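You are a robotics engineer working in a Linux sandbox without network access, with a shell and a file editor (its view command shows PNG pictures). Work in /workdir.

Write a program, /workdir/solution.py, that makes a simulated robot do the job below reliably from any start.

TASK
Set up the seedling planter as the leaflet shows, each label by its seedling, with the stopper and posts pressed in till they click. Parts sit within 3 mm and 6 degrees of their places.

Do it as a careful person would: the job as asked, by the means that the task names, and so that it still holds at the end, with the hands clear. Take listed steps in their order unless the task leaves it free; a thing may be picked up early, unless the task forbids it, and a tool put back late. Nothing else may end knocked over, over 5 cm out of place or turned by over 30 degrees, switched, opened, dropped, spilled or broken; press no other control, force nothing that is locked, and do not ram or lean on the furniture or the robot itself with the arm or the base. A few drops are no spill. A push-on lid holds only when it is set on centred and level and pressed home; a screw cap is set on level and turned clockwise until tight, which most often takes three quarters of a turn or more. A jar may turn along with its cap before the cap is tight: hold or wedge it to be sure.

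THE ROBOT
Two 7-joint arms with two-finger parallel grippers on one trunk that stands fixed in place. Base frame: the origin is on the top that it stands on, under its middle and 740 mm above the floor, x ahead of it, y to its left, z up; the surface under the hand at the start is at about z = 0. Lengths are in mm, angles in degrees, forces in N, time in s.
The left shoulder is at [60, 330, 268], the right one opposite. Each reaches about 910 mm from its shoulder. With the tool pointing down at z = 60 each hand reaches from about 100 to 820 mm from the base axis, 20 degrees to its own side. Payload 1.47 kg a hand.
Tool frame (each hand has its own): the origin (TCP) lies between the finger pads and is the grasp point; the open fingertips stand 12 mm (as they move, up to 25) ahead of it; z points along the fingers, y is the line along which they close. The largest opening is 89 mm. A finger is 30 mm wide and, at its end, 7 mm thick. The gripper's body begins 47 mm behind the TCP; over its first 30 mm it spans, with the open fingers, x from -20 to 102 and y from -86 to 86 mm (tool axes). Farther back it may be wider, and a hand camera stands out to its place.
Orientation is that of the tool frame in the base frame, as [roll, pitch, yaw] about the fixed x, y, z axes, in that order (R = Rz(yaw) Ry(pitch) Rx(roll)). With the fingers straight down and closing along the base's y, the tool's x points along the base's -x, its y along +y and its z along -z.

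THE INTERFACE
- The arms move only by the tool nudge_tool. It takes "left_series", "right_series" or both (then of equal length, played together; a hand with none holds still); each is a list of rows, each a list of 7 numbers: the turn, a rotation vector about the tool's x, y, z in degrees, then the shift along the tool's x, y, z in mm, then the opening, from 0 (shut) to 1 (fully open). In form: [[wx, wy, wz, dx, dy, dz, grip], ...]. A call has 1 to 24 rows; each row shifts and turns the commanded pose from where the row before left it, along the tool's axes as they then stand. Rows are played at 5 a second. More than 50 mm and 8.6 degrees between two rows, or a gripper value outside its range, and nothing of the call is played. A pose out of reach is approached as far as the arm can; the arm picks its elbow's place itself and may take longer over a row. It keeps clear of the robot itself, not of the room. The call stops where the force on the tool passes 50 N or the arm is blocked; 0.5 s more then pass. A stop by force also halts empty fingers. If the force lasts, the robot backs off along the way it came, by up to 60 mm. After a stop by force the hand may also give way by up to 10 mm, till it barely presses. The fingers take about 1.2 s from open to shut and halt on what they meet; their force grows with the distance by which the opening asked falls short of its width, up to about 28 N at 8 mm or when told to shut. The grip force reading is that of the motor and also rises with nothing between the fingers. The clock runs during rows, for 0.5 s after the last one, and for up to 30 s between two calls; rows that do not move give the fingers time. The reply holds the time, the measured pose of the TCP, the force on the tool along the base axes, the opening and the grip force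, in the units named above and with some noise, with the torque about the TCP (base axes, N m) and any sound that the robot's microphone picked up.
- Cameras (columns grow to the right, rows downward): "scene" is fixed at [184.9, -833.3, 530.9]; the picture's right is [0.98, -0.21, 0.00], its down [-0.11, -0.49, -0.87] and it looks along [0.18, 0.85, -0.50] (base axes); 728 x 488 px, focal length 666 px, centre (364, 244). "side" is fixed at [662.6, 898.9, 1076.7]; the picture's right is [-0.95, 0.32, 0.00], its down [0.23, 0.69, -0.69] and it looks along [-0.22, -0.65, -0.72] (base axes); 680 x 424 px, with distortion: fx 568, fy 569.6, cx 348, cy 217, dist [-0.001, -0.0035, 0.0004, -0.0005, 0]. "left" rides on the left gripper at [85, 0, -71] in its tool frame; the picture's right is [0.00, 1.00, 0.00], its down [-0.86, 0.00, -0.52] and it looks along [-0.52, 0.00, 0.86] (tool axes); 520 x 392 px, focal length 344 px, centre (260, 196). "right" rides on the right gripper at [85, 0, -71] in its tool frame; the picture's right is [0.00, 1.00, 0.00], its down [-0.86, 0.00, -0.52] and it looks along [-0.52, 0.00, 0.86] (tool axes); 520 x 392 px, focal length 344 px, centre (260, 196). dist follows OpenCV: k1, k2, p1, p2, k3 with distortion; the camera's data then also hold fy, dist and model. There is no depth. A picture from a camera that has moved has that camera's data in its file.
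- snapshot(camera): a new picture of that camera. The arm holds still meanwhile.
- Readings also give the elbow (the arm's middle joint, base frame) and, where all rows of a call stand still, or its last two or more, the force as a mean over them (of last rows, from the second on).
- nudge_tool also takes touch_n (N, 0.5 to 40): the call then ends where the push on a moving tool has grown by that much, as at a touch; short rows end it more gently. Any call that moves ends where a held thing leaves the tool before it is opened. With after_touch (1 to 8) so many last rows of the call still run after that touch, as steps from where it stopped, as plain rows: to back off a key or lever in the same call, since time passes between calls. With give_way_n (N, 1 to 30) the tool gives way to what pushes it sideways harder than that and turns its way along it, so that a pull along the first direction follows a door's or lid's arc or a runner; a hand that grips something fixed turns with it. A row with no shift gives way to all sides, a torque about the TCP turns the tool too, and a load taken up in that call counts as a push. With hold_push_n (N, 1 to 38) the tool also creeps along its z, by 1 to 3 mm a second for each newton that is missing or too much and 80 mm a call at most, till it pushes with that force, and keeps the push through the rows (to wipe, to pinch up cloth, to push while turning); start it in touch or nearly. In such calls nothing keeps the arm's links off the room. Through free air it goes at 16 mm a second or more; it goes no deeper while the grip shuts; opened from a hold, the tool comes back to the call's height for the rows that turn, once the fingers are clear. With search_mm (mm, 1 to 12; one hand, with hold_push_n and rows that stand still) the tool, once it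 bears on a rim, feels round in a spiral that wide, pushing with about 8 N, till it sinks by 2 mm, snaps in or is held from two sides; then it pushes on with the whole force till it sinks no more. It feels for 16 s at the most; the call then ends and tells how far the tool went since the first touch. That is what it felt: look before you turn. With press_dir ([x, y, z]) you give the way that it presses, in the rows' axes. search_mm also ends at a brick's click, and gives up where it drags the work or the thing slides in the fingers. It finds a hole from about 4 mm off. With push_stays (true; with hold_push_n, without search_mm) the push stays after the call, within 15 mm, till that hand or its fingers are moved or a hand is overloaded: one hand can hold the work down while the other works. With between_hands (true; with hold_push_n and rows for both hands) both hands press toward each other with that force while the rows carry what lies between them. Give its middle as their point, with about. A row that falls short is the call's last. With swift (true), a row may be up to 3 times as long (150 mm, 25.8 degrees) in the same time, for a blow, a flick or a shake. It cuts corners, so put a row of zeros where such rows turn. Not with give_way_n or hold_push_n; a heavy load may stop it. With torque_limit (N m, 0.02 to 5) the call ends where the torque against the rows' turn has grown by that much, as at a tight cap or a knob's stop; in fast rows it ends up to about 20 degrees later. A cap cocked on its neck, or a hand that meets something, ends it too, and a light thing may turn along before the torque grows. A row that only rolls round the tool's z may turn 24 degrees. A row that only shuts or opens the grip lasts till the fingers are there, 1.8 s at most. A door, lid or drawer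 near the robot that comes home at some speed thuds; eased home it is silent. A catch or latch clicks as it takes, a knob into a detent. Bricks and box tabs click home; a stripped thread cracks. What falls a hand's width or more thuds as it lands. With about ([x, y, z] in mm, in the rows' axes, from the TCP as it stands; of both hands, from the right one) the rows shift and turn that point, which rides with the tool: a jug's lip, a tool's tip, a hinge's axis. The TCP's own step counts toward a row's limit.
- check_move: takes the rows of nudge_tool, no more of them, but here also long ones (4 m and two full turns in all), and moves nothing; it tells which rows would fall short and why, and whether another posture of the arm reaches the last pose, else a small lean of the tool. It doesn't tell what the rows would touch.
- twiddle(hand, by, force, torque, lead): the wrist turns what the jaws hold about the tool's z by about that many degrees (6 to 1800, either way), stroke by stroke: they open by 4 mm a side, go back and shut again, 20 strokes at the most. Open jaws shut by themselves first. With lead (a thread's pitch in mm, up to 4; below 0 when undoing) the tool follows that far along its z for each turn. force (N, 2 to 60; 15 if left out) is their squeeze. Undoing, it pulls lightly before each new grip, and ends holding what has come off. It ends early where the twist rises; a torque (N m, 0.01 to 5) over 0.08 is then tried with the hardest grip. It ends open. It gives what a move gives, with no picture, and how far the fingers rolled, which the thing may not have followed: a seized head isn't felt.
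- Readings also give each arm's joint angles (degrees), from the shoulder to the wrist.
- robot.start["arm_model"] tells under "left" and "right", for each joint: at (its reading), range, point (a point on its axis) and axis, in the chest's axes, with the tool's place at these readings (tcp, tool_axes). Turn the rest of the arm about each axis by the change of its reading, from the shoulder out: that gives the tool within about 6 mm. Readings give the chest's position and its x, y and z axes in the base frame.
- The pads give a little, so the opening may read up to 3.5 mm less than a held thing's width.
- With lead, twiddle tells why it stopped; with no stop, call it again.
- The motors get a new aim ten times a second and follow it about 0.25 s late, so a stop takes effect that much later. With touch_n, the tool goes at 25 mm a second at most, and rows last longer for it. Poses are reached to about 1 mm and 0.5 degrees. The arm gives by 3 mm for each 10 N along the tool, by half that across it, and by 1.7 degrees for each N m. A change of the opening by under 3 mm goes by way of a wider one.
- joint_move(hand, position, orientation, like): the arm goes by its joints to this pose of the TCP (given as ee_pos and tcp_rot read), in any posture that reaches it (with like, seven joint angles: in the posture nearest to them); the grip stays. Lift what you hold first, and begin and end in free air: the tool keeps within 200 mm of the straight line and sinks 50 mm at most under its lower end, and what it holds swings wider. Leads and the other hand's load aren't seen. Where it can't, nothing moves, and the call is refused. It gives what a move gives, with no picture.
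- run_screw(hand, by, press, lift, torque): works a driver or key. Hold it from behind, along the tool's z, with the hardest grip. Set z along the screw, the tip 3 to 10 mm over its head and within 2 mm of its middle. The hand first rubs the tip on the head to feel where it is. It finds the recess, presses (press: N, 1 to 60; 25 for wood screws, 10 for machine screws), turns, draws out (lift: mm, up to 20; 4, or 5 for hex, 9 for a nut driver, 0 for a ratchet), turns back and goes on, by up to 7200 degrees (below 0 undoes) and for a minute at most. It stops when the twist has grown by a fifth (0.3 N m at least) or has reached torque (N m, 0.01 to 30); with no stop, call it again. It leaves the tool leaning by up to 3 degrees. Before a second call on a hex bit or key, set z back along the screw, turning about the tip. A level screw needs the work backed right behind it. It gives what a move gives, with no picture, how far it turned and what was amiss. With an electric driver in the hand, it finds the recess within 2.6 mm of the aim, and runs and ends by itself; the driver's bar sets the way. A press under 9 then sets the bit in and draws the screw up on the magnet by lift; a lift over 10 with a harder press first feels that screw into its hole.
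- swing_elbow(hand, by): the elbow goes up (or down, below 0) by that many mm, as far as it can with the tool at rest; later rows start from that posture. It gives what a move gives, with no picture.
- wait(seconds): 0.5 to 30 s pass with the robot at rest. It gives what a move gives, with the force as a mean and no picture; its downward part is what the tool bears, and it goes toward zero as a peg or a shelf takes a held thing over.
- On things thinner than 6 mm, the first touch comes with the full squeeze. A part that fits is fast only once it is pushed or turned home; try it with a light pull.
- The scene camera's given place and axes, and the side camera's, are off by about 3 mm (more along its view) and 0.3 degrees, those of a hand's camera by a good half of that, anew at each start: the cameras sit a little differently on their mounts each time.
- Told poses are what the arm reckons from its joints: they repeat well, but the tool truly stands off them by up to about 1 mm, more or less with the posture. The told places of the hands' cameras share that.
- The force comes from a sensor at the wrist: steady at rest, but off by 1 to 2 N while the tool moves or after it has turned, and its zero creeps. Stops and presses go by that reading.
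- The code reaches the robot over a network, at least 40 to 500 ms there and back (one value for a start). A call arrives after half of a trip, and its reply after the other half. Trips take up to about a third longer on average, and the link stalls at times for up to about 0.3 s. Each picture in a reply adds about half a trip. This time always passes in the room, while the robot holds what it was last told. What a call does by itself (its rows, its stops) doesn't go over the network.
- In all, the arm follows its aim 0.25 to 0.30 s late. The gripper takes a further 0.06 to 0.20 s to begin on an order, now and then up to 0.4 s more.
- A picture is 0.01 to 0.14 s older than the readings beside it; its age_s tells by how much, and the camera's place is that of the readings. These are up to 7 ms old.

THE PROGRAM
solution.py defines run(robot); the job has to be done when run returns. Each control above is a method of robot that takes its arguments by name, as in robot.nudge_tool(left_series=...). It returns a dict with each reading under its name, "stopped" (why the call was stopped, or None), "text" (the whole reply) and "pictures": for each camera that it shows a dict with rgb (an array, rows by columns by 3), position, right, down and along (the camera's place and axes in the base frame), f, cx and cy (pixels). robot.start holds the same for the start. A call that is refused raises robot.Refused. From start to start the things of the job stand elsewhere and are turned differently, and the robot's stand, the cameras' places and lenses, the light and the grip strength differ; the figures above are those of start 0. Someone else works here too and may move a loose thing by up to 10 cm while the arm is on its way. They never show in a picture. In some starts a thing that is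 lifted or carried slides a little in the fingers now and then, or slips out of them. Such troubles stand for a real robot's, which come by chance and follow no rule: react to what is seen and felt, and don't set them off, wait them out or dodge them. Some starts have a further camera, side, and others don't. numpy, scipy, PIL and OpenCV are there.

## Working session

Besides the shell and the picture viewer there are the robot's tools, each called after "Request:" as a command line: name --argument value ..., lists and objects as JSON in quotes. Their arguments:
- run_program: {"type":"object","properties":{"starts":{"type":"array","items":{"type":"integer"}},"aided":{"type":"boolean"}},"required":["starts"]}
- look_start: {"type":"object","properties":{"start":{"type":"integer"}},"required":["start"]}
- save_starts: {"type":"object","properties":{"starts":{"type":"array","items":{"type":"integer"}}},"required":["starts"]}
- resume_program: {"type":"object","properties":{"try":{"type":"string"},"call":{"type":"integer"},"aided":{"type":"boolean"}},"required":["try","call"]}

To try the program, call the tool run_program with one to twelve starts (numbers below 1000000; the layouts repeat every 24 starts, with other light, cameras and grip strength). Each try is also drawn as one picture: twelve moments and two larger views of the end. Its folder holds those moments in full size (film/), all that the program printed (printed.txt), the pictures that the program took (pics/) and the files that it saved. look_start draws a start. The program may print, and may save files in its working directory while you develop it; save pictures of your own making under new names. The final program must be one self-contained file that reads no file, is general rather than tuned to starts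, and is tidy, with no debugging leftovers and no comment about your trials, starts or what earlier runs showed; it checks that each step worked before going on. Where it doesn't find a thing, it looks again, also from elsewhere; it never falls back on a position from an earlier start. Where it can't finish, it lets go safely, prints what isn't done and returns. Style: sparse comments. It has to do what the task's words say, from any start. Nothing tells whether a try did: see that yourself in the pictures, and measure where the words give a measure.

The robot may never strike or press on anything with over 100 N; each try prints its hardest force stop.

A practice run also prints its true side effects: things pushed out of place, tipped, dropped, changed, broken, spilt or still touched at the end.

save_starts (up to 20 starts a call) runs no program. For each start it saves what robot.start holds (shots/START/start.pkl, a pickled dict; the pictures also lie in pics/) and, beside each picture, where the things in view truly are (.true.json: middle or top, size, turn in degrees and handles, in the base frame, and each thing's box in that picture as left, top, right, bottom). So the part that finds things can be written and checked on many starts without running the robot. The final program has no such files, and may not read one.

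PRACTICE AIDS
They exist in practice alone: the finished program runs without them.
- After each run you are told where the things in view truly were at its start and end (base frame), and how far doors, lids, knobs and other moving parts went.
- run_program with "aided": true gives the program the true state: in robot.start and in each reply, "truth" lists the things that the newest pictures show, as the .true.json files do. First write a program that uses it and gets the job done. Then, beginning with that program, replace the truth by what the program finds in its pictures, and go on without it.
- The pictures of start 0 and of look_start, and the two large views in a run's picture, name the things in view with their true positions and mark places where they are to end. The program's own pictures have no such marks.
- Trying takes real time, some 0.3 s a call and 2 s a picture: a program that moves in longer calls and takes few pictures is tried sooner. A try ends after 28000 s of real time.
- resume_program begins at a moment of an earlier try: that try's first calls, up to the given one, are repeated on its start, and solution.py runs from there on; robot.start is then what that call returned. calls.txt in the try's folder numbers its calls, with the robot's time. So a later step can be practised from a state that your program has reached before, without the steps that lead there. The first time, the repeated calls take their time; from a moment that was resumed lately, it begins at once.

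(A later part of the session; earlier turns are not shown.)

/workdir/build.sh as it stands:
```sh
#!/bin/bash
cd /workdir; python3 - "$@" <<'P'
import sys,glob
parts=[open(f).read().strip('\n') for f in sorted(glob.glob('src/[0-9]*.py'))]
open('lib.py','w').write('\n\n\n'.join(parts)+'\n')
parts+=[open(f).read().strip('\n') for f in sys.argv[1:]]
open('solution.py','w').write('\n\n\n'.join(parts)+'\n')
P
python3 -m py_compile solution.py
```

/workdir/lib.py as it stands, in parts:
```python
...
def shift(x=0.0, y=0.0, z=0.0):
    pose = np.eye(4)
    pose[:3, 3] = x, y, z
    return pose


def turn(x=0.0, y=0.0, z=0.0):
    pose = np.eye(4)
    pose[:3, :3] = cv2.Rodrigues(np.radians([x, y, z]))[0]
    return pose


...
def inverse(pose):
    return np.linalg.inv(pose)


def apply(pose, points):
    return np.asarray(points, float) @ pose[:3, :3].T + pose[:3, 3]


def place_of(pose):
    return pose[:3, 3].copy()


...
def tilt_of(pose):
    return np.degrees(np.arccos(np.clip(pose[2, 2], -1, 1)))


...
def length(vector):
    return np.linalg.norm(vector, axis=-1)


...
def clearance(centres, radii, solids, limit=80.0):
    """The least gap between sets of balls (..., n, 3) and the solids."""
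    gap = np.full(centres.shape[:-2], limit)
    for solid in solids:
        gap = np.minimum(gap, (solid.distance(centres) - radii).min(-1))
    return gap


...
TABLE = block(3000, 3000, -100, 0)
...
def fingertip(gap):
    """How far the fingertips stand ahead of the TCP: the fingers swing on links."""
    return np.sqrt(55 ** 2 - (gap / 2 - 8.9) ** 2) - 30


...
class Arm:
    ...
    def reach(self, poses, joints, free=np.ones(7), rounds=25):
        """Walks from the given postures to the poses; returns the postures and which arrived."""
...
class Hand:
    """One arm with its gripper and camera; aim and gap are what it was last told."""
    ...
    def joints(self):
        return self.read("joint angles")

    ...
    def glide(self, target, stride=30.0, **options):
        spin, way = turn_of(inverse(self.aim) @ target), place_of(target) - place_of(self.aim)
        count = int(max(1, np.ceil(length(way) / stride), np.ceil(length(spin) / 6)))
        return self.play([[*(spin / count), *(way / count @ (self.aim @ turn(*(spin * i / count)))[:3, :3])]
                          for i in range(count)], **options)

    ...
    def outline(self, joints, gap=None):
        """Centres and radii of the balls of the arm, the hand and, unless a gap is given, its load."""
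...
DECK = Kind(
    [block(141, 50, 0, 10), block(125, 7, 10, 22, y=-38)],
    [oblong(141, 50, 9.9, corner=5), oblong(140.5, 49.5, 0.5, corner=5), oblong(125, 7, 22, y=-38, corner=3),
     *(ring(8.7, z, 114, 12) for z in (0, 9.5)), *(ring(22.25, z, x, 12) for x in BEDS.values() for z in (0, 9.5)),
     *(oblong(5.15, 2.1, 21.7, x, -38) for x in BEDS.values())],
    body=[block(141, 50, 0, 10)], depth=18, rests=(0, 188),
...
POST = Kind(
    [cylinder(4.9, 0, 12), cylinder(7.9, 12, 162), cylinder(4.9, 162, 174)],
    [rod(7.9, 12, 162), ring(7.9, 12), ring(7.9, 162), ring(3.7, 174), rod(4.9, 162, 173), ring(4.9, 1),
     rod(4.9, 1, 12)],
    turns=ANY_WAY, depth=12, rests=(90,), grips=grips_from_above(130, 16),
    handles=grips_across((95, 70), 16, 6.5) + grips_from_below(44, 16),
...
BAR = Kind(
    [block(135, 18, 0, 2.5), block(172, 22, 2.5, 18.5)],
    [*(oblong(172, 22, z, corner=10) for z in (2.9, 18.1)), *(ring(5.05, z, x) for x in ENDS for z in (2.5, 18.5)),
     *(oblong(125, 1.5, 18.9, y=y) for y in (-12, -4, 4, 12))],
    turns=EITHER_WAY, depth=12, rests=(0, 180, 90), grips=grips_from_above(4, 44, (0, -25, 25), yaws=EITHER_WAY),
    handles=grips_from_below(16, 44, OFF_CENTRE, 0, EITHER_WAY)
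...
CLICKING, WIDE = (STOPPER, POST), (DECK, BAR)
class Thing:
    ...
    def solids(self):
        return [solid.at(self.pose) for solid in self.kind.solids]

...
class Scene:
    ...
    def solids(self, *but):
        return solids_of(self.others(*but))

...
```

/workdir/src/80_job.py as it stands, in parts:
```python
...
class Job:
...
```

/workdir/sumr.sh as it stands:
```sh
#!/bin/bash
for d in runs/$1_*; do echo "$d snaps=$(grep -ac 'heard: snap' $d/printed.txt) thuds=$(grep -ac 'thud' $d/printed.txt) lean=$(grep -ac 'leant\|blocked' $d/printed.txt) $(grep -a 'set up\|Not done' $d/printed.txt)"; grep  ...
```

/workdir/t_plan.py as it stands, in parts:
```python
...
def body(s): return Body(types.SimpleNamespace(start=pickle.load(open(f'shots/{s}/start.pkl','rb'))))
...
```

```bash
cd /workdir && cat > dev_swing.py <<'E'
# dev only: makes wide parts swing in the fingers after their first grasp
_S = dict(seen=collections.Counter(), dice=None)
_grasp = Hand.grasp
def _grasp2(self, thing, width):
    _grasp(self, thing, width)
    if _S['dice'] is None: _S['dice'] = np.random.default_rng(int(abs(np.sum(self.body.robot.start['left_ee_pos']) * 10)))
    if thing.kind in WIDE and not _S['seen'][thing] and not self.other.held:
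        _S['seen'][thing] += 1
        tool = self.aim; lean = np.degrees(np.arcsin(tool[2, 0]))
        total = _S['dice'].uniform(36, 48)
        best = None
        for s in (1, -1):
            for corner in (15, -15):
                pivot = shift(corner * .5, 0, fingertip(width))
                for a in np.arange(5, 40, 1.) * s:
                    t = tool @ pivot @ turn(y=a) @ inverse(pivot)
                    if 180 - tilt_of(t) > total: break
                low = lambda p: apply(p, [(15, 0, fingertip(width)), (-15, 0, fingertip(width))])[:, 2].min()
                t = shift(z=low(tool) - low(t)) @ t
                j, ok = self.arm.reach(t[None], self.joints[None])
                c, r = self.outline(j, width + 10)
                room = clearance(c[:, r > 0], r[r > 0], [TABLE, *_S['scene'].solids(thing)])[0]
                if ok[0] and room > 5:
                    cost = (-(180 - tilt_of(t) > 35) * 100 + abs(a) / 5 + length(place_of(t @ shift(z=15) - tool @ shift(z=15))))
                    if best is None or cost < best[0]: best = cost, t, a
        if not best: print('SWING none', thing.name); return
        _, t, a = best
        print('SWING', thing.name, round(lean), a, round(180 - tilt_of(t)))
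        self.glide(t, 3); self.glide(shift(z=130) @ t, 10); self.glide(shift(z=130) @ tool, 10)
Hand.grasp = _grasp2
_left = Job.left_to_do
def _left2(self):
    _S['scene'] = self.scene
    return [p for p in _left(self) if p.kind in (DECK, POST, BAR)]
Job.left_to_do = _left2
E
./build.sh dev_log.py dev_swing.py && echo ok
```

```text
ok
```

Request:
run_program --starts '[193,130,133,136]' --aided true

```text
start 193: the program ran to its end; ended at 263 s after 138 calls; force stops 0; side effects: none; picture: runs/024_start193/film.png
truly, at the start (base frame, mm): planter trough middle [335.0, 97.0, 38.0], turned -93.0 degrees; planter deck middle [260.0, 404.0, 11.0], turned -1.0 degrees; net cup middle [462.0, -43.0, 26.0], turned 104.0 degrees; basil seedling middle [362.0, -228.0, 44.0], turned 126.0 degrees; basil label middle [545.0, -284.0, 26.0], turned -61.0 degrees; net cup middle [459.0, 53.0, 26.0], turned -58.0 degrees; radish seedling middle [390.0, -303.0, 44.0], turned 160.0 degrees; radish label middle [468.0, -144.0, 26.0], turned -61.0 degrees; net cup middle [151.0, -187.0, 26.0], turned 167.0 degrees; squash seedling middle [235.0, -168.0, 44.0], turned -125.0 degrees; squash label middle [506.0, -214.0, 26.0], turned -61.0 degrees; grow light bar middle [177.0, 74.0, 10.0], turned -92.0 degrees; filler stopper middle [238.0, 537.0, 12.0], turned 47.0 degrees; lamp post middle [395.0, 525.0, 95.0], turned -106.0 degrees; lamp post middle [458.0, 508.0, 95.0], turned -106.0 degrees; label holder middle [506.0, -214.0, 9.0], turned -61.0 degrees
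truly, at the end (base frame, mm): planter trough middle [335.0, 97.0, 38.0], turned -93.0 degrees; planter deck middle [316.0, 361.0, 11.0], turned 179.0 degrees; net cup middle [462.0, -43.0, 26.0], turned 104.0 degrees; basil seedling middle [362.0, -228.0, 44.0], turned 126.0 degrees; basil label middle [545.0, -284.0, 26.0], turned -61.0 degrees; net cup middle [459.0, 53.0, 26.0], turned -58.0 degrees; radish seedling middle [390.0, -303.0, 44.0], turned 160.0 degrees; radish label middle [468.0, -144.0, 26.0], turned -61.0 degrees; net cup middle [151.0, -187.0, 26.0], turned 167.0 degrees; squash seedling middle [235.0, -168.0, 44.0], turned -125.0 degrees; squash label middle [506.0, -214.0, 26.0], turned -61.0 degrees; grow light bar middle [177.0, 74.0, 10.0], turned -92.0 degrees; filler stopper middle [238.0, 537.0, 12.0], turned 47.0 degrees; lamp post middle [395.0, 525.0, 95.0], turned -106.0 degrees; lamp post middle [458.0, 508.0, 95.0], turned -106.0 degrees

start 130: the program ran to its end; ended at 246 s after 137 calls; force stops 0; side effects: none; picture: runs/024_start130/film.png
truly, at the start (base frame, mm): planter trough middle [329.0, 104.0, 38.0], turned 91.0 degrees; planter deck middle [486.0, 59.0, 11.0], turned 94.0 degrees; net cup middle [114.0, 0.0, 26.0], turned 160.0 degrees; basil seedling middle [276.0, -237.0, 44.0], turned 88.0 degrees; basil label middle [438.0, -300.0, 26.0], turned -90.0 degrees; net cup middle [586.0, -144.0, 26.0], turned -40.0 degrees; radish seedling middle [274.0, -378.0, 44.0], turned -97.0 degrees; radish label middle [438.0, -140.0, 26.0], turned -90.0 degrees; net cup middle [206.0, -170.0, 26.0], turned 90.0 degrees; squash seedling middle [355.0, -183.0, 44.0], turned 39.0 degrees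; squash label middle [438.0, -220.0, 26.0], turned -90.0 degrees; grow light bar middle [210.0, 70.0, 10.0], turned -87.0 degrees; filler stopper middle [300.0, 535.0, 12.0], turned -4.0 degrees; lamp post middle [202.0, 455.0, 95.0], turned -101.0 degrees; lamp post middle [265.0, 443.0, 95.0], turned -101.0 degrees; label holder middle [438.0, -220.0, 9.0], turned -90.0 degrees
truly, at the end (base frame, mm): planter trough middle [329.0, 104.0, 38.0], turned 91.0 degrees; planter deck middle [480.0, 120.0, 11.0], turned 90.0 degrees; net cup middle [114.0, 0.0, 26.0], turned 160.0 degrees; basil seedling middle [276.0, -237.0, 44.0], turned 88.0 degrees; basil label middle [438.0, -300.0, 26.0], turned -90.0 degrees; net cup middle [586.0, -144.0, 26.0], turned -40.0 degrees; radish seedling middle [274.0, -378.0, 44.0], turned -97.0 degrees; radish label middle [438.0, -140.0, 26.0], turned -90.0 degrees; net cup middle [206.0, -170.0, 26.0], turned 90.0 degrees; squash seedling middle [355.0, -183.0, 44.0], turned 39.0 degrees; squash label middle [438.0, -220.0, 26.0], turned -90.0 degrees; grow light bar middle [210.0, 70.0, 10.0], turned -87.0 degrees; filler stopper middle [300.0, 535.0, 12.0], turned -4.0 degrees; lamp post middle [202.0, 455.0, 95.0], turned -101.0 degrees; lamp post middle [265.0, 443.0, 95.0], turned -101.0 degrees

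start 133: the program ran to its end; ended at 245 s after 138 calls; force stops 0; side effects: none; picture: runs/024_start133/film.png
truly, at the start (base frame, mm): planter trough middle [410.0, 13.0, 38.0], turned 100.0 degrees; planter deck middle [428.0, 275.0, 11.0], turned -2.0 degrees; net cup middle [329.0, -311.0, 26.0], turned -20.0 degrees; basil seedling middle [169.0, -315.0, 44.0], turned -24.0 degrees; basil label middle [461.0, -387.0, 26.0], turned -95.0 degrees; net cup middle [169.0, -228.0, 26.0], turned 82.0 degrees; radish seedling middle [345.0, -412.0, 44.0], turned 162.0 degrees; radish label middle [476.0, -227.0, 26.0], turned -95.0 degrees; net cup middle [242.0, -378.0, 26.0], turned -105.0 degrees; squash seedling middle [254.0, -287.0, 44.0], turned 5.0 degrees; squash label middle [468.0, -307.0, 26.0], turned -95.0 degrees; grow light bar middle [145.0, 77.0, 10.0], turned -71.0 degrees; filler stopper middle [263.0, 456.0, 12.0], turned 82.0 degrees; lamp post middle [439.0, 422.0, 95.0], turned -98.0 degrees; lamp post middle [503.0, 413.0, 95.0], turned -98.0 degrees; leaflet middle [643.0, -118.0, 133.0], turned -97.0 degrees
truly, at the end (base frame, mm): planter trough middle [410.0, 13.0, 38.0], turned 100.0 degrees; planter deck middle [400.0, 281.0, 11.0], turned 0.0 degrees; net cup middle [329.0, -311.0, 26.0], turned -20.0 degrees; basil seedling middle [169.0, -315.0, 44.0], turned -24.0 degrees; basil label middle [461.0, -387.0, 26.0], turned -95.0 degrees; net cup middle [169.0, -228.0, 26.0], turned 82.0 degrees; radish seedling middle [345.0, -412.0, 44.0], turned 162.0 degrees; radish label middle [476.0, -227.0, 26.0], turned -95.0 degrees; net cup middle [242.0, -378.0, 26.0], turned -105.0 degrees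; squash seedling middle [254.0, -287.0, 44.0], turned 5.0 degrees; squash label middle [468.0, -307.0, 26.0], turned -95.0 degrees; grow light bar middle [145.0, 77.0, 10.0], turned -71.0 degrees; filler stopper middle [263.0, 456.0, 12.0], turned 82.0 degrees; lamp post middle [439.0, 422.0, 95.0], turned -98.0 degrees; lamp post middle [503.0, 413.0, 95.0], turned -98.0 degrees

start 136: the program ran to its end; ended at 253 s after 141 calls; force stops 0; side effects: none; picture: runs/024_start136/film.png
truly, at the start (base frame, mm): planter trough middle [332.0, 203.0, 38.0], turned -92.0 degrees; planter deck middle [493.0, 280.0, 11.0], turned -92.0 degrees; net cup middle [258.0, -86.0, 26.0], turned -56.0 degrees; basil seedling middle [343.0, -149.0, 44.0], turned -170.0 degrees; basil label middle [508.0, -102.0, 26.0], turned -104.0 degrees; net cup middle [165.0, -75.0, 26.0], turned -162.0 degrees; radish seedling middle [419.0, -218.0, 44.0], turned 110.0 degrees; radish label middle [547.0, 53.0, 26.0], turned -104.0 degrees; net cup middle [86.0, 105.0, 26.0], turned 108.0 degrees; squash seedling middle [443.0, -81.0, 44.0], turned -69.0 degrees; squash label middle [528.0, -24.0, 26.0], turned -104.0 degrees; grow light bar middle [217.0, 232.0, 10.0], turned 93.0 degrees; filler stopper middle [288.0, 639.0, 12.0], turned -179.0 degrees; lamp post middle [301.0, 464.0, 95.0], turned -99.0 degrees; lamp post middle [365.0, 454.0, 95.0], turned -99.0 degrees; label holder middle [528.0, -24.0, 9.0], turned -104.0 degrees
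truly, at the end (base frame, mm): planter trough middle [332.0, 203.0, 38.0], turned -92.0 degrees; planter deck middle [318.0, -322.0, 11.0], turned 135.0 degrees; net cup middle [258.0, -86.0, 26.0], turned -56.0 degrees; basil seedling middle [343.0, -149.0, 44.0], turned -170.0 degrees; basil label middle [508.0, -102.0, 26.0], turned -104.0 degrees; net cup middle [165.0, -75.0, 26.0], turned -162.0 degrees; radish seedling middle [419.0, -218.0, 44.0], turned 110.0 degrees; radish label middle [547.0, 53.0, 26.0], turned -104.0 degrees; net cup middle [86.0, 105.0, 26.0], turned 108.0 degrees; squash seedling middle [443.0, -81.0, 44.0], turned -69.0 degrees; squash label middle [528.0, -24.0, 26.0], turned -104.0 degrees; grow light bar middle [217.0, 232.0, 10.0], turned 93.0 degrees; filler stopper middle [288.0, 639.0, 12.0], turned -179.0 degrees; lamp post middle [301.0, 464.0, 95.0], turned -99.0 degrees; lamp post middle [365.0, 454.0, 95.0], turned -99.0 degrees
```

```bash
cd /workdir && ./sumr.sh 024; grep -a -n "SWING" runs/024_*/printed.txt; sed -n '/SWING/,$p' runs/024_start193/printed.txt | cut -c1-190 | head -70
```

```text
runs/024_start130 snaps=0 thuds=0 lean=0 Not done: deck, post, post, light bar.
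Stopping: The numpy boolean negative, the `-` operator, is not supported, use the `~` operator or the logical_not function instead..
runs/024_start133 snaps=0 thuds=0 lean=0 Not done: deck, post, post, light bar.
Stopping: The numpy boolean negative, the `-` operator, is not supported, use the `~` operator or the logical_not function instead..
runs/024_start136 snaps=0 thuds=0 lean=0 Not done: deck, post, post, light bar.
Stopping: The numpy boolean negative, the `-` operator, is not supported, use the `~` operator or the logical_not function instead..
runs/024_start193 snaps=0 thuds=0 lean=0 Not done: deck, post, post, light bar.
Stopping: The numpy boolean negative, the `-` operator, is not supported, use the `~` operator or the logical_not function instead..
```

```bash
cd /workdir && sed -i 's/(-(180 - tilt_of(t) > 35) \* 100/(-100 * int(180 - tilt_of(t) > 35)/' dev_swing.py && grep -n "cost =" dev_swing.py && ./build.sh dev_log.py dev_swing.py && echo ok
```

```text
24:                    cost = (-100 * int(180 - tilt_of(t) > 35) + abs(a) / 5 + length(place_of(t @ shift(z=15) - tool @ shift(z=15))))
ok
```

Request:
run_program --starts '[193,130,133,136]' --aided true

```text
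start 193: the program ran to its end; ended at 848 s after 419 calls; force stops 0; side effects: none; picture: runs/025_start193/film.png
truly, at the start (base frame, mm): planter trough middle [335.0, 97.0, 38.0], turned -93.0 degrees; planter deck middle [260.0, 404.0, 11.0], turned -1.0 degrees; net cup middle [462.0, -43.0, 26.0], turned 104.0 degrees; basil seedling middle [362.0, -228.0, 44.0], turned 126.0 degrees; basil label middle [545.0, -284.0, 26.0], turned -61.0 degrees; net cup middle [459.0, 53.0, 26.0], turned -58.0 degrees; radish seedling middle [390.0, -303.0, 44.0], turned 160.0 degrees; radish label middle [468.0, -144.0, 26.0], turned -61.0 degrees; net cup middle [151.0, -187.0, 26.0], turned 167.0 degrees; squash seedling middle [235.0, -168.0, 44.0], turned -125.0 degrees; squash label middle [506.0, -214.0, 26.0], turned -61.0 degrees; grow light bar middle [177.0, 74.0, 10.0], turned -92.0 degrees; filler stopper middle [238.0, 537.0, 12.0], turned 47.0 degrees; lamp post middle [395.0, 525.0, 95.0], turned -106.0 degrees; lamp post middle [458.0, 508.0, 95.0], turned -106.0 degrees; label holder middle [506.0, -214.0, 9.0], turned -61.0 degrees
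truly, at the end (base frame, mm): planter trough middle [335.0, 97.0, 38.0], turned -93.0 degrees; planter deck middle [335.0, 96.0, 69.0], turned -93.0 degrees; net cup middle [462.0, -43.0, 26.0], turned 104.0 degrees; basil seedling middle [362.0, -228.0, 44.0], turned 126.0 degrees; basil label middle [545.0, -284.0, 26.0], turned -61.0 degrees; net cup middle [459.0, 53.0, 26.0], turned -58.0 degrees; radish seedling middle [390.0, -303.0, 44.0], turned 160.0 degrees; radish label middle [468.0, -144.0, 26.0], turned -61.0 degrees; net cup middle [151.0, -187.0, 26.0], turned 167.0 degrees; squash seedling middle [235.0, -168.0, 44.0], turned -125.0 degrees; squash label middle [506.0, -214.0, 26.0], turned -61.0 degrees; grow light bar middle [405.0, -441.0, 10.0], turned -180.0 degrees; filler stopper middle [238.0, 537.0, 12.0], turned 47.0 degrees; lamp post middle [344.0, 254.0, 151.0], turned -138.0 degrees; lamp post middle [326.0, -59.0, 151.0], turned -153.0 degrees

start 130: the program ran to its end; ended at 573 s after 350 calls; force stops 0; side effects: none; picture: runs/025_start130/film.png
truly, at the start (base frame, mm): planter trough middle [329.0, 104.0, 38.0], turned 91.0 degrees; planter deck middle [486.0, 59.0, 11.0], turned 94.0 degrees; net cup middle [114.0, 0.0, 26.0], turned 160.0 degrees; basil seedling middle [276.0, -237.0, 44.0], turned 88.0 degrees; basil label middle [438.0, -300.0, 26.0], turned -90.0 degrees; net cup middle [586.0, -144.0, 26.0], turned -40.0 degrees; radish seedling middle [274.0, -378.0, 44.0], turned -97.0 degrees; radish label middle [438.0, -140.0, 26.0], turned -90.0 degrees; net cup middle [206.0, -170.0, 26.0], turned 90.0 degrees; squash seedling middle [355.0, -183.0, 44.0], turned 39.0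 degrees; squash label middle [438.0, -220.0, 26.0], turned -90.0 degrees; grow light bar middle [210.0, 70.0, 10.0], turned -87.0 degrees; filler stopper middle [300.0, 535.0, 12.0], turned -4.0 degrees; lamp post middle [202.0, 455.0, 95.0], turned -101.0 degrees; lamp post middle [265.0, 443.0, 95.0], turned -101.0 degrees; label holder middle [438.0, -220.0, 9.0], turned -90.0 degrees
truly, at the end (base frame, mm): planter trough middle [329.0, 104.0, 38.0], turned 92.0 degrees; planter deck middle [329.0, 103.0, 69.0], turned 91.0 degrees; net cup middle [114.0, 0.0, 26.0], turned 160.0 degrees; basil seedling middle [276.0, -237.0, 44.0], turned 88.0 degrees; basil label middle [438.0, -300.0, 26.0], turned -90.0 degrees; net cup middle [586.0, -144.0, 26.0], turned -40.0 degrees; radish seedling middle [274.0, -378.0, 44.0], turned -97.0 degrees; radish label middle [438.0, -140.0, 26.0], turned -90.0 degrees; net cup middle [206.0, -170.0, 26.0], turned 90.0 degrees; squash seedling middle [355.0, -183.0, 44.0], turned 39.0 degrees; squash label middle [438.0, -220.0, 26.0], turned -90.0 degrees; grow light bar middle [328.0, 103.0, 233.0], turned -88.0 degrees; filler stopper middle [300.0, 535.0, 12.0], turned -4.0 degrees; lamp post middle [333.0, -53.0, 151.0], turned 136.0 degrees; lamp post middle [325.0, 261.0, 151.0], turned -104.0 degrees

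start 133: the program ran to its end; ended at 646 s after 429 calls; force stops 0; side effects: none; picture: runs/025_start133/film.png
truly, at the start (base frame, mm): planter trough middle [410.0, 13.0, 38.0], turned 100.0 degrees; planter deck middle [428.0, 275.0, 11.0], turned -2.0 degrees; net cup middle [329.0, -311.0, 26.0], turned -20.0 degrees; basil seedling middle [169.0, -315.0, 44.0], turned -24.0 degrees; basil label middle [461.0, -387.0, 26.0], turned -95.0 degrees; net cup middle [169.0, -228.0, 26.0], turned 82.0 degrees; radish seedling middle [345.0, -412.0, 44.0], turned 162.0 degrees; radish label middle [476.0, -227.0, 26.0], turned -95.0 degrees; net cup middle [242.0, -378.0, 26.0], turned -105.0 degrees; squash seedling middle [254.0, -287.0, 44.0], turned 5.0 degrees; squash label middle [468.0, -307.0, 26.0], turned -95.0 degrees; grow light bar middle [145.0, 77.0, 10.0], turned -71.0 degrees; filler stopper middle [263.0, 456.0, 12.0], turned 82.0 degrees; lamp post middle [439.0, 422.0, 95.0], turned -98.0 degrees; lamp post middle [503.0, 413.0, 95.0], turned -98.0 degrees; leaflet middle [643.0, -118.0, 133.0], turned -97.0 degrees
truly, at the end (base frame, mm): planter trough middle [416.0, -15.0, 38.0], turned 101.0 degrees; planter deck middle [416.0, -15.0, 69.0], turned 101.0 degrees; net cup middle [329.0, -311.0, 26.0], turned -20.0 degrees; basil seedling middle [169.0, -315.0, 44.0], turned -24.0 degrees; basil label middle [461.0, -387.0, 26.0], turned -95.0 degrees; net cup middle [169.0, -228.0, 26.0], turned 82.0 degrees; radish seedling middle [345.0, -412.0, 44.0], turned 162.0 degrees; radish label middle [476.0, -227.0, 26.0], turned -95.0 degrees; net cup middle [242.0, -378.0, 26.0], turned -105.0 degrees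; squash seedling middle [254.0, -287.0, 44.0], turned 5.0 degrees; squash label middle [468.0, -307.0, 26.0], turned -95.0 degrees; grow light bar middle [415.0, -15.0, 233.0], turned 101.0 degrees; filler stopper middle [263.0, 456.0, 12.0], turned 82.0 degrees; lamp post middle [445.0, -170.0, 151.0], turned -154.0 degrees; lamp post middle [386.0, 139.0, 151.0], turned -139.0 degrees

start 136: the program ran to its end; ended at 430 s after 267 calls; force stops 0; side effects: none; picture: runs/025_start136/film.png
truly, at the start (base frame, mm): planter trough middle [332.0, 203.0, 38.0], turned -92.0 degrees; planter deck middle [493.0, 280.0, 11.0], turned -92.0 degrees; net cup middle [258.0, -86.0, 26.0], turned -56.0 degrees; basil seedling middle [343.0, -149.0, 44.0], turned -170.0 degrees; basil label middle [508.0, -102.0, 26.0], turned -104.0 degrees; net cup middle [165.0, -75.0, 26.0], turned -162.0 degrees; radish seedling middle [419.0, -218.0, 44.0], turned 110.0 degrees; radish label middle [547.0, 53.0, 26.0], turned -104.0 degrees; net cup middle [86.0, 105.0, 26.0], turned 108.0 degrees; squash seedling middle [443.0, -81.0, 44.0], turned -69.0 degrees; squash label middle [528.0, -24.0, 26.0], turned -104.0 degrees; grow light bar middle [217.0, 232.0, 10.0], turned 93.0 degrees; filler stopper middle [288.0, 639.0, 12.0], turned -179.0 degrees; lamp post middle [301.0, 464.0, 95.0], turned -99.0 degrees; lamp post middle [365.0, 454.0, 95.0], turned -99.0 degrees; label holder middle [528.0, -24.0, 9.0], turned -104.0 degrees
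truly, at the end (base frame, mm): planter trough middle [266.0, 199.0, 38.0], turned -70.0 degrees; planter deck middle [266.0, 200.0, 69.0], turned -70.0 degrees; net cup middle [258.0, -86.0, 26.0], turned -56.0 degrees; basil seedling middle [343.0, -149.0, 44.0], turned -170.0 degrees; basil label middle [508.0, -102.0, 26.0], turned -104.0 degrees; net cup middle [165.0, -75.0, 26.0], turned -162.0 degrees; radish seedling middle [419.0, -218.0, 44.0], turned 110.0 degrees; radish label middle [547.0, 53.0, 26.0], turned -104.0 degrees; net cup middle [86.0, 105.0, 26.0], turned 108.0 degrees; squash seedling middle [443.0, -81.0, 44.0], turned -69.0 degrees; squash label middle [528.0, -24.0, 26.0], turned -104.0 degrees; grow light bar middle [174.0, 218.0, 10.0], turned 111.0 degrees; filler stopper middle [288.0, 639.0, 12.0], turned -179.0 degrees; lamp post middle [212.0, 346.0, 151.0], turned -145.0 degrees; lamp post middle [320.0, 52.0, 151.0], turned -145.0 degrees
```

```bash
cd /workdir && ./sumr.sh 025; grep -a -n "SWING" runs/025_*/printed.txt; sed -n '/SWING light/,$p' runs/025_start193/printed.txt | grep -av "# .* wait\|^PIC" | cut -c1-200 | head -70
```

```text
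runs/025_start130 snaps=2 thuds=0 lean=0 The planter is set up.
Setting the deck: the deck slipped out.
Setting the light bar: the light bar is not where it was.
runs/025_start133 snaps=2 thuds=0 lean=0 The planter is set up.
Setting the deck: the deck slipped out.
Setting the light bar: it does not go in.
Setting the light bar: it does not go in.
runs/025_start136 snaps=2 thuds=0 lean=0 Not done: light bar.
Setting the deck: it or its place has shifted.
Setting the deck: the trough is not where it was.
Stopping: no hand has room to take the light bar.
runs/025_start193 snaps=2 thuds=0 lean=0 Not done: light bar.
Setting the light bar: the right arm finds no way to [334.  97. 313.].
Setting the light bar: the right arm finds no way to [334.  97. 313.].
Setting the light bar: the right arm finds no way to [334.  97. 313.].
Setting the light bar: the right arm finds no way to [ 400. -439.  166.].
Setting the light bar: the right arm finds no way to [335.  98. 313.].
Setting the light bar: the right arm finds no way to [334.  97. 313.].
Setting the light bar: the right arm finds no way to [334.  97. 313.].
Setting the light bar: the right arm finds no way to [ 400. -439.  166.].
Setting the light bar: the right arm finds no way to [335.  98. 313.].
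Setting the light bar: the right arm finds no way to [335.  98. 313.].
Setting the light bar: the right arm finds no way to [335.  98. 313.].
Setting the light bar: the right arm finds no way to [ 400. -439.  166.].
Setting the light bar: the right arm finds no way to [335.  98. 313.].
Setting the light bar: the light bar was laid down for a better grip.
Stopping: the light bar could not be set.
runs/025_start130/printed.txt:146:SWING deck 0 39.0 39
runs/025_start130/printed.txt:389:SWING none light bar
runs/025_start133/printed.txt:146:SWING deck 0 -39.0 40
runs/025_start133/printed.txt:359:SWING light bar 0 -39.0 39
runs/025_start136/printed.txt:146:SWING deck 0 -39.0 39
runs/025_start193/printed.txt:145:SWING deck -15 -28.0 43
runs/025_start193/printed.txt:293:SWING light bar 0 39.0 39
SWING light bar 0 39.0 39
  # 363.4 nudge r 7x[  0.   39.   -0.  -11.1  -0.   -7.6] g0  -> [176.3, 60.3, 32.4] [179.9, -38.2, 87.6] F[-0.6, 0.0, -0.3] T[-0.15, -0.06, -0.09] o44.2/26.2  
  # 367.6 nudge r 14x[   0.1    0.7    0.1   82.     0.2 -101.2] g0  -> [177.0, 60.2, 162.4] [-179.9, -39.5, 87.2] F[-0.4, -0.3, -2.3] T[0.11, -0.05, -0.09] o44.2/26.0  
  # 370.1 nudge r 7x[  0.  -39.6  -0.3  11.4  -0.6   9. ] g0  -> [176.4, 74.9, 159.2] [-179.9, -0.1, 87.6] F[0.0, -0.5, -2.2] T[0.06, 0.0, -0.01] o44.2/25.4  
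  # 371.8 nudge r 5x[  0.   0.  -0.  -0.  -0. -20.] g0  -> [176.8, 75.0, 178.6] [-179.9, -0.1, 87.7] F[-0.2, -0.2, -1.8] T[0.02, -0.03, -0.01] o44.2/26.0  
  # 372.8 nudge r 1x[ 0.   0.   0.   0.   0.1 11.5] g0  -> [176.3, 75.5, 167.4] [-179.9, -0.2, 87.7] F[-0.5, -0.2, -1.4] T[0.02, -0.08, -0.01] o44.2/25.5  
  # 379.6 joint r [246.2   5.5 220.2]  -> [245.2, 5.9, 220.4] [-179.9, -0.1, 87.7] F[-0.1, -0.1, -1.7] T[0.01, 0.01, 0.0] o44.2/26.0 [  82.   14.  -25.  102. -173.  -65.  147.] 
  # 382.0 joint r [321.1 252.7 353.3]  -> [321.4, 253.3, 350.9] [140.4, -51.1, 116.4] F[-0.3, 0.4, -3.0] T[0.12, -0.09, -0.18] o44.2/25.5 [  67.   10.  -13.  100. -121.  -17.   89.] 
  # REFUSED joint_move right [525.9 150.1 426.3] [ 61.   7. -12. 100. -58.  30.  22.] it found no way there; nothing moved
  # 384.3 joint r [321.4 183.4 351.7]  -> [321.3, 183.7, 351.7] [140.1, -51.2, 116.7] F[-0.8, 0.2, -2.0] T[0.05, -0.07, -0.2] o44.2/25.8 [ 54.  -2.  -7. 121. -94. -19.  55.] 
  # REFUSED joint_move right [475.4 109.6 388.3] [ 52.  -4.  -2. 115. -48.  28.  12.] it found no way there; nothing moved
  # 387.1 joint r [392.2 253.4 351.8]  -> [391.8, 254.6, 351.7] [139.9, -51.1, 116.8] F[-0.9, -0.3, -2.3] T[0.11, -0.1, -0.21] o44.2/25.9 [  59.   19.  -13.   90. -114.  -24.   81.] 
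  # REFUSED joint_move right [568.1 227.4 445.9] [ 57.  23.  -7.  79. -57.  31.  24.] it found no way there; nothing moved
Setting the light bar: the right arm finds no way to [334.  97. 313.].
  # 389.7 joint r [323.  253.9 351.2]  -> [323.6, 254.3, 350.9] [139.9, -51.1, 116.7] F[-1.0, 0.3, -2.2] T[0.08, -0.09, -0.23] o44.2/25.7 [  68.   11.  -14.  101. -118.  -17.   86.] 
  # REFUSED joint_move right [511.6 192.3 441.4] [ 60.  11.  -6.  94. -59.  33.  70.] it found no way there; nothing moved
  # 394.1 joint r [253.9 254.4 351.7]  -> [253.2, 255.3, 351.3] [139.4, -51.1, 117.0] F[-0.8, 0.1, -2.1] T[0.07, -0.07, -0.19] o44.2/25.8 [ 128.    9.  -70.  110. -109.  -14.   84.] 
  # REFUSED joint_move right [469.4 201.  423.1] [ 90.  10. -34.  98. -55.  34.  69.] it found no way there; nothing moved
  # REFUSED joint_move right [254.1 184.8 350.9] [  79.  -10.  -21.  126. -105.   -8.   69.] it found no way there; nothing moved
  # REFUSED joint_move right [387.6 213.3 401.2] [ 99.   2. -35. 107. -54.  33. -14.] it found no way there; nothing moved
  # REFUSED joint_move right [254.1 184.8 350.9] [  79.  -10.  -21.  126. -105.   -8.   69.] it found no way there; nothing moved
  # REFUSED joint_move right [427.3 173.5 446.9] [ 96.  -2. -35. 105. -54.  38.  35.] it found no way there; nothing moved
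FIT 61 measure TROUGH [] 2 [ 0.  0. -0.] [-0.  0. -0.] 0.0 0
  # REFUSED joint_move right [440.9 208.5 385.4] [ 76.   8. -17. 103. -56.  32.  28.] it found no way there; nothing moved
  # REFUSED joint_move right [254.1 184.8 350.9] [  79.  -10.  -21.  126. -105.   -8.   69.] it found no way there; nothing moved
  # REFUSED joint_move right [447.8 157.9 446.9] [ 94.  -2. -35. 105. -54.  38.  56.] it found no way there; nothing moved
Setting the light bar: the right arm finds no way to [334.  97. 313.].
  # REFUSED joint_move right [500.5 202.7 440.8] [ 88.  15. -35.  92. -54.  36.  66.] it found no way there; nothing moved
  # REFUSED joint_move right [500.5 202.7 440.8] [ 88.  15. -35.  92. -54.  36.  66.] it found no way there; nothing moved
  # REFUSED joint_move right [254.1 184.8 350.9] [  79.  -10.  -21.  126. -105.   -8.   69.] it found no way there; nothing moved
  # REFUSED joint_move right [387.6 213.3 401.2] [ 99.   2. -35. 107. -54.  33. -14.] it found no way there; nothing moved
  # REFUSED joint_move right [254.1 184.8 350.9] [  79.  -10.  -21.  126. -105.   -8.   69.] it found no way there; nothing moved
  # REFUSED joint_move right [427.3 173.5 446.9] [ 96.  -2. -35. 105. -54.  38.  35.] it found no way there; nothing moved
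FIT 62 measure TROUGH [] 2 [ 0.  0. -0.] [-0.  0. -0.] 0.0 0
  # REFUSED joint_move right [445.5 195.6 414.1] [109.   8. -52. 103. -53.  32.  26.] it found no way there; nothing moved
  # REFUSED joint_move right [254.1 184.8 350.9] [  79.  -10.  -21.  126. -105.   -8.   69.] it found no way there; nothing moved
  # REFUSED joint_move right [457.  150.4 446.9] [ 93.  -2. -35. 105. -54.  38.  55.] it found no way there; nothing moved
Setting the light bar: the right arm finds no way to [334.  97. 313.].
  # REFUSED joint_move right [500.5 202.7 440.8] [ 88.  15. -35.  92. -54.  36.  66.] it found no way there; nothing moved
  # REFUSED joint_move right [500.5 202.7 440.8] [ 88.  15. -35.  92. -54.  36.  66.] it found no way there; nothing moved
  # REFUSED joint_move right [254.1 184.8 350.9] [  79.  -10.  -21.  126. -105.   -8.   69.] it found no way there; nothing moved
  # REFUSED joint_move right [387.6 213.3 401.2] [ 99.   2. -35. 107. -54.  33. -14.] it found no way there; nothing moved
  # REFUSED joint_move right [254.1 184.8 350.9] [  79.  -10.  -21.  126. -105.   -8.   69.] it found no way there; nothing moved
  # REFUSED joint_move right [427.3 173.5 446.9] [ 96.  -2. -35. 105. -54.  38.  35.] it found no way there; nothing moved
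FIT 63 measure TROUGH [] 2 [ 0.  0. -0.] [-0.  0. -0.] 0.0 0
PLAN 64 BAR right c4 g1 w44 r42 t0 right c95 g1 w44 r80 t0
  # REFUSED joint_move right [254.1 184.8 350.9] [  79.  -10.  -21.  126. -105.   -8.   69.] it found no way there; nothing moved
  # REFUSED joint_move right [254.1 184.8 350.9] [  79.  -10.  -21.  126. -105.   -8.   69.] it found no way there; nothing moved
  # REFUSED joint_move right [548.1  33.8 322.9] [ 80.  -0. -47. 122. -73.   8.  50.] it found no way there; nothing moved
Setting the light bar: the right arm finds no way to [ 400. -439.  166.].
  # REFUSED joint_move right [500.5 202.7 440.8] [ 88.  15. -35.  92. -54.  36.  66.] it found no way there; nothing moved
  # REFUSED joint_move right [500.5 202.7 440.8] [ 88.  15. -35.  92. -54.  36.  66.] it found no way there; nothing moved
  # REFUSED joint_move right [254.1 184.8 350.9] [  79.  -10.  -21.  126. -105.   -8.   69.] it found no way there; nothing moved
  # REFUSED joint_move right [387.6 213.3 401.2] [ 99.   2. -35. 107. -54.  33. -14.] it found no way there; nothing moved
  # REFUSED joint_move right [254.1 184.8 350.9] [  79.  -10.  -21.  126. -105.   -8.   69.] it found no way there; nothing moved
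  # REFUSED joint_move right [427.3 173.5 446.9] [ 96.  -2. -35. 105. -54.  38.  35.] it found no way there; nothing moved
FIT 65 measure TROUGH [] 2 [ 0.  0. -0.] [-0.  0. -0.] 0.0 0
  # 503.6 joint r [324.2 254.7 351. ]  -> [323.7, 254.6, 351.1] [139.6, -51.0, 117.0] F[-0.7, 0.2, -2.4] T[0.11, -0.09, -0.18] o44.2/25.3 [ 99.  14. -51. 105. -96. -23.  69.] 
  # REFUSED joint_move right [524.4 188.3 401.7] [ 78.  14. -28.  95. -47.  29. 106.] it found no way there; nothing moved
  # 506.1 joint r [393.4 185.2 351.8]  -> [392.9, 185.3, 352.1] [139.6, -51.0, 117.0] F[-0.3, 0.2, -2.6] T[0.12, -0.07, -0.16] o44.2/25.7 [ 85.  11. -49. 109. -93. -32.  57.] 
  # REFUSED joint_move right [569.6 103.7 396.9] [ 69.   8. -28. 104. -46.  22.  98.] it found no way there; nothing moved
  # REFUSED joint_move right [562.1  65.7 454.7] [ 66.  -0. -24. 105. -46.  29.  81.] it found no way there; nothing moved
Setting the light bar: the right arm finds no way to [335.  98. 313.].
  # 510.2 joint r [322.7 185.4 352.6]  -> [322.0, 185.8, 352.2] [139.5, -51.2, 117.0] F[-0.5, 0.3, -2.2] T[0.08, -0.06, -0.16] o44.2/26.1 [ 92.  -2. -43. 122. -92. -17.  53.] 
  # REFUSED joint_move right [499.8 143.3 407.3] [ 74.   4. -22. 104. -47.  33.  54.] it found no way there; nothing moved
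  # 512.2 joint r [321.6 116.3 351.9]  -> [322.0, 116.2, 352.3] [139.7, -51.2, 116.7] F[-0.8, 0.7, -2.5] T[0.07, -0.09, -0.22] o44.2/26.0 [  80.  -14.  -36.  131. -102.  -18.   55.] 
  # REFUSED joint_move right [544.8  52.6 418.6] [ 64.  -3. -21. 110. -51.  33.  49.] it found no way there; nothing moved
  # 515.8 joint r [321.3 186.6 351.9]  -> [320.9, 186.5, 351.4] [139.7, -51.1, 116.8] F[-0.5, 0.5, -2.2] T[0.05, -0.06, -0.18] o44.2/25.9 [ 82.  -2. -34. 122. -92. -17.  54.] 
  # REFUSED joint_move right [541.6 191.4 437.6] [ 69.  18. -18.  84. -46.  39.  53.] it found no way there; nothing moved
  # REFUSED joint_move right [412.7 164.5 391.3] [ 76.  -3. -17. 113. -46.  31. -29.] it found no way there; nothing moved
```

```bash
cd /workdir && grep -av "# .* wait\|^PIC" runs/025_start136/printed.txt | tail -22 | cut -c1-200
```

```text
FIT 92 fitted POST [38] 2 [-1.   0.3  0.4] [ 0.1  0.2 -0. ] 0.76 29
FIT 93 measure TROUGH [38] 2 [-0.5 -0.3  0.1] [0. 0. 0.] 0.94 29
LOWER POST left [0 0] [211.4 345.7  63.2] tool [212.  346.  219.2]
  # 404.4 nudge l 2x[-0.1  0.1 -0.2  0.4  0.1 27.1] g0  -> [212.2, 346.2, 254.0] [179.9, 0.1, -24.8] F[0.5, -0.1, -0.4] T[0.01, 0.08, 0.0] o16.0/27.5  
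  # 405.3 nudge l 1x[ 0. -0.  0.  0. -0. 12.] g0  -> [212.8, 346.3, 242.1] [179.9, 0.1, -24.8] F[-0.1, -0.1, -0.7] T[0.02, -0.02, 0.0] o16.0/28.3  
  # 407.4 nudge l 1x[-0.   0.  -0.  -0.5  0.5  2. ] g0  -> [212.4, 345.3, 240.1] [179.9, 0.1, -24.8] F[-0.1, -0.4, -0.6] T[0.06, -0.02, 0.0] o16.0/28.1  
  # 409.6 nudge l 1x[-0.   0.  -0.  -0.5 -0.3  2. ] g0  -> [211.4, 345.7, 239.0] [179.9, 0.1, -24.8] F[0.3, -0.3, -0.7] T[0.05, 0.05, -0.01] o16.0/27.7  
  # 411.7 nudge l 1x[-0.   0.  -0.   0.4 -0.4  2. ] g0  -> [211.8, 346.3, 236.4] [179.9, 0.1, -24.3] F[0.3, -0.4, -0.4] T[0.06, 0.04, 0.0] o16.0/28.0  
  # 413.8 nudge l 1x[-0.   0.   0.2  0.3  0.1  2. ] g0  -> [212.3, 345.9, 234.4] [179.9, 0.0, -24.8] F[0.3, 0.0, -0.4] T[0.01, 0.05, 0.0] o16.0/27.9  
  # 417.5 nudge l 9x[ 0.  -0.  -0.  -0.  -0.1 21. ] g0 {'touch_n': 4} -> [212.0, 346.2, 219.1] [179.9, 0.1, -24.8] F[-1.1, 0.0, 0.0] T[0.03, 0.0, 0.01] o16.0/28.0  ['heard: snap', "stopped in row 9 (l
  # 418.8 nudge l 1x[0. 0. 0. 0. 0. 0.] g27  -> [211.9, 346.3, 219.1] [179.9, -0.4, -24.8] F[0.5, -0.1, -0.2] T[0.01, 0.08, 0.0] o26.4/0.1  
  # 420.7 nudge l 6x[ -0.   -0.    0.   -0.1   0.  -62. ] g27  -> [212.4, 346.9, 281.3] [179.9, -0.4, -24.8] F[0.1, 0.2, -0.2] T[-0.03, 0.0, -0.01] o26.4/0.0  
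FIT 94 measure TROUGH [39] 2 [0.  0.1 0. ] [-0.  -0.  -0.1] 0.96 22
FIT 95 check POST [39] 0.8 [ 0.2 -0.1 -1.6] [ 0.3 -0.4 -0. ] 0.68 25
The post is in place.
PLAN 96 BAR None
RESCUE None
Stopping: no hand has room to take the light bar.
  # 427.9 joint l [231.  516.5 392.1]  -> [231.5, 516.6, 392.3] [-180.0, -0.2, 32.0] F[-0.3, 0.1, -0.5] T[-0.02, -0.05, 0.01] o26.4/0.0 [-46. -42.  -1. 125.  -0.  96. -15.] 
  # 429.7 joint l [ 70.  720.  440.7]  -> [69.9, 720.5, 441.2] [179.8, -0.2, 88.1] F[-0.2, 0.1, 0.1] T[-0.02, -0.04, 0.01] o26.4/0.1 [-85. -13.  -3.  95.  -0.  98.   0.] 
Not done: light bar.
                                                                                                                                                                                                        
```

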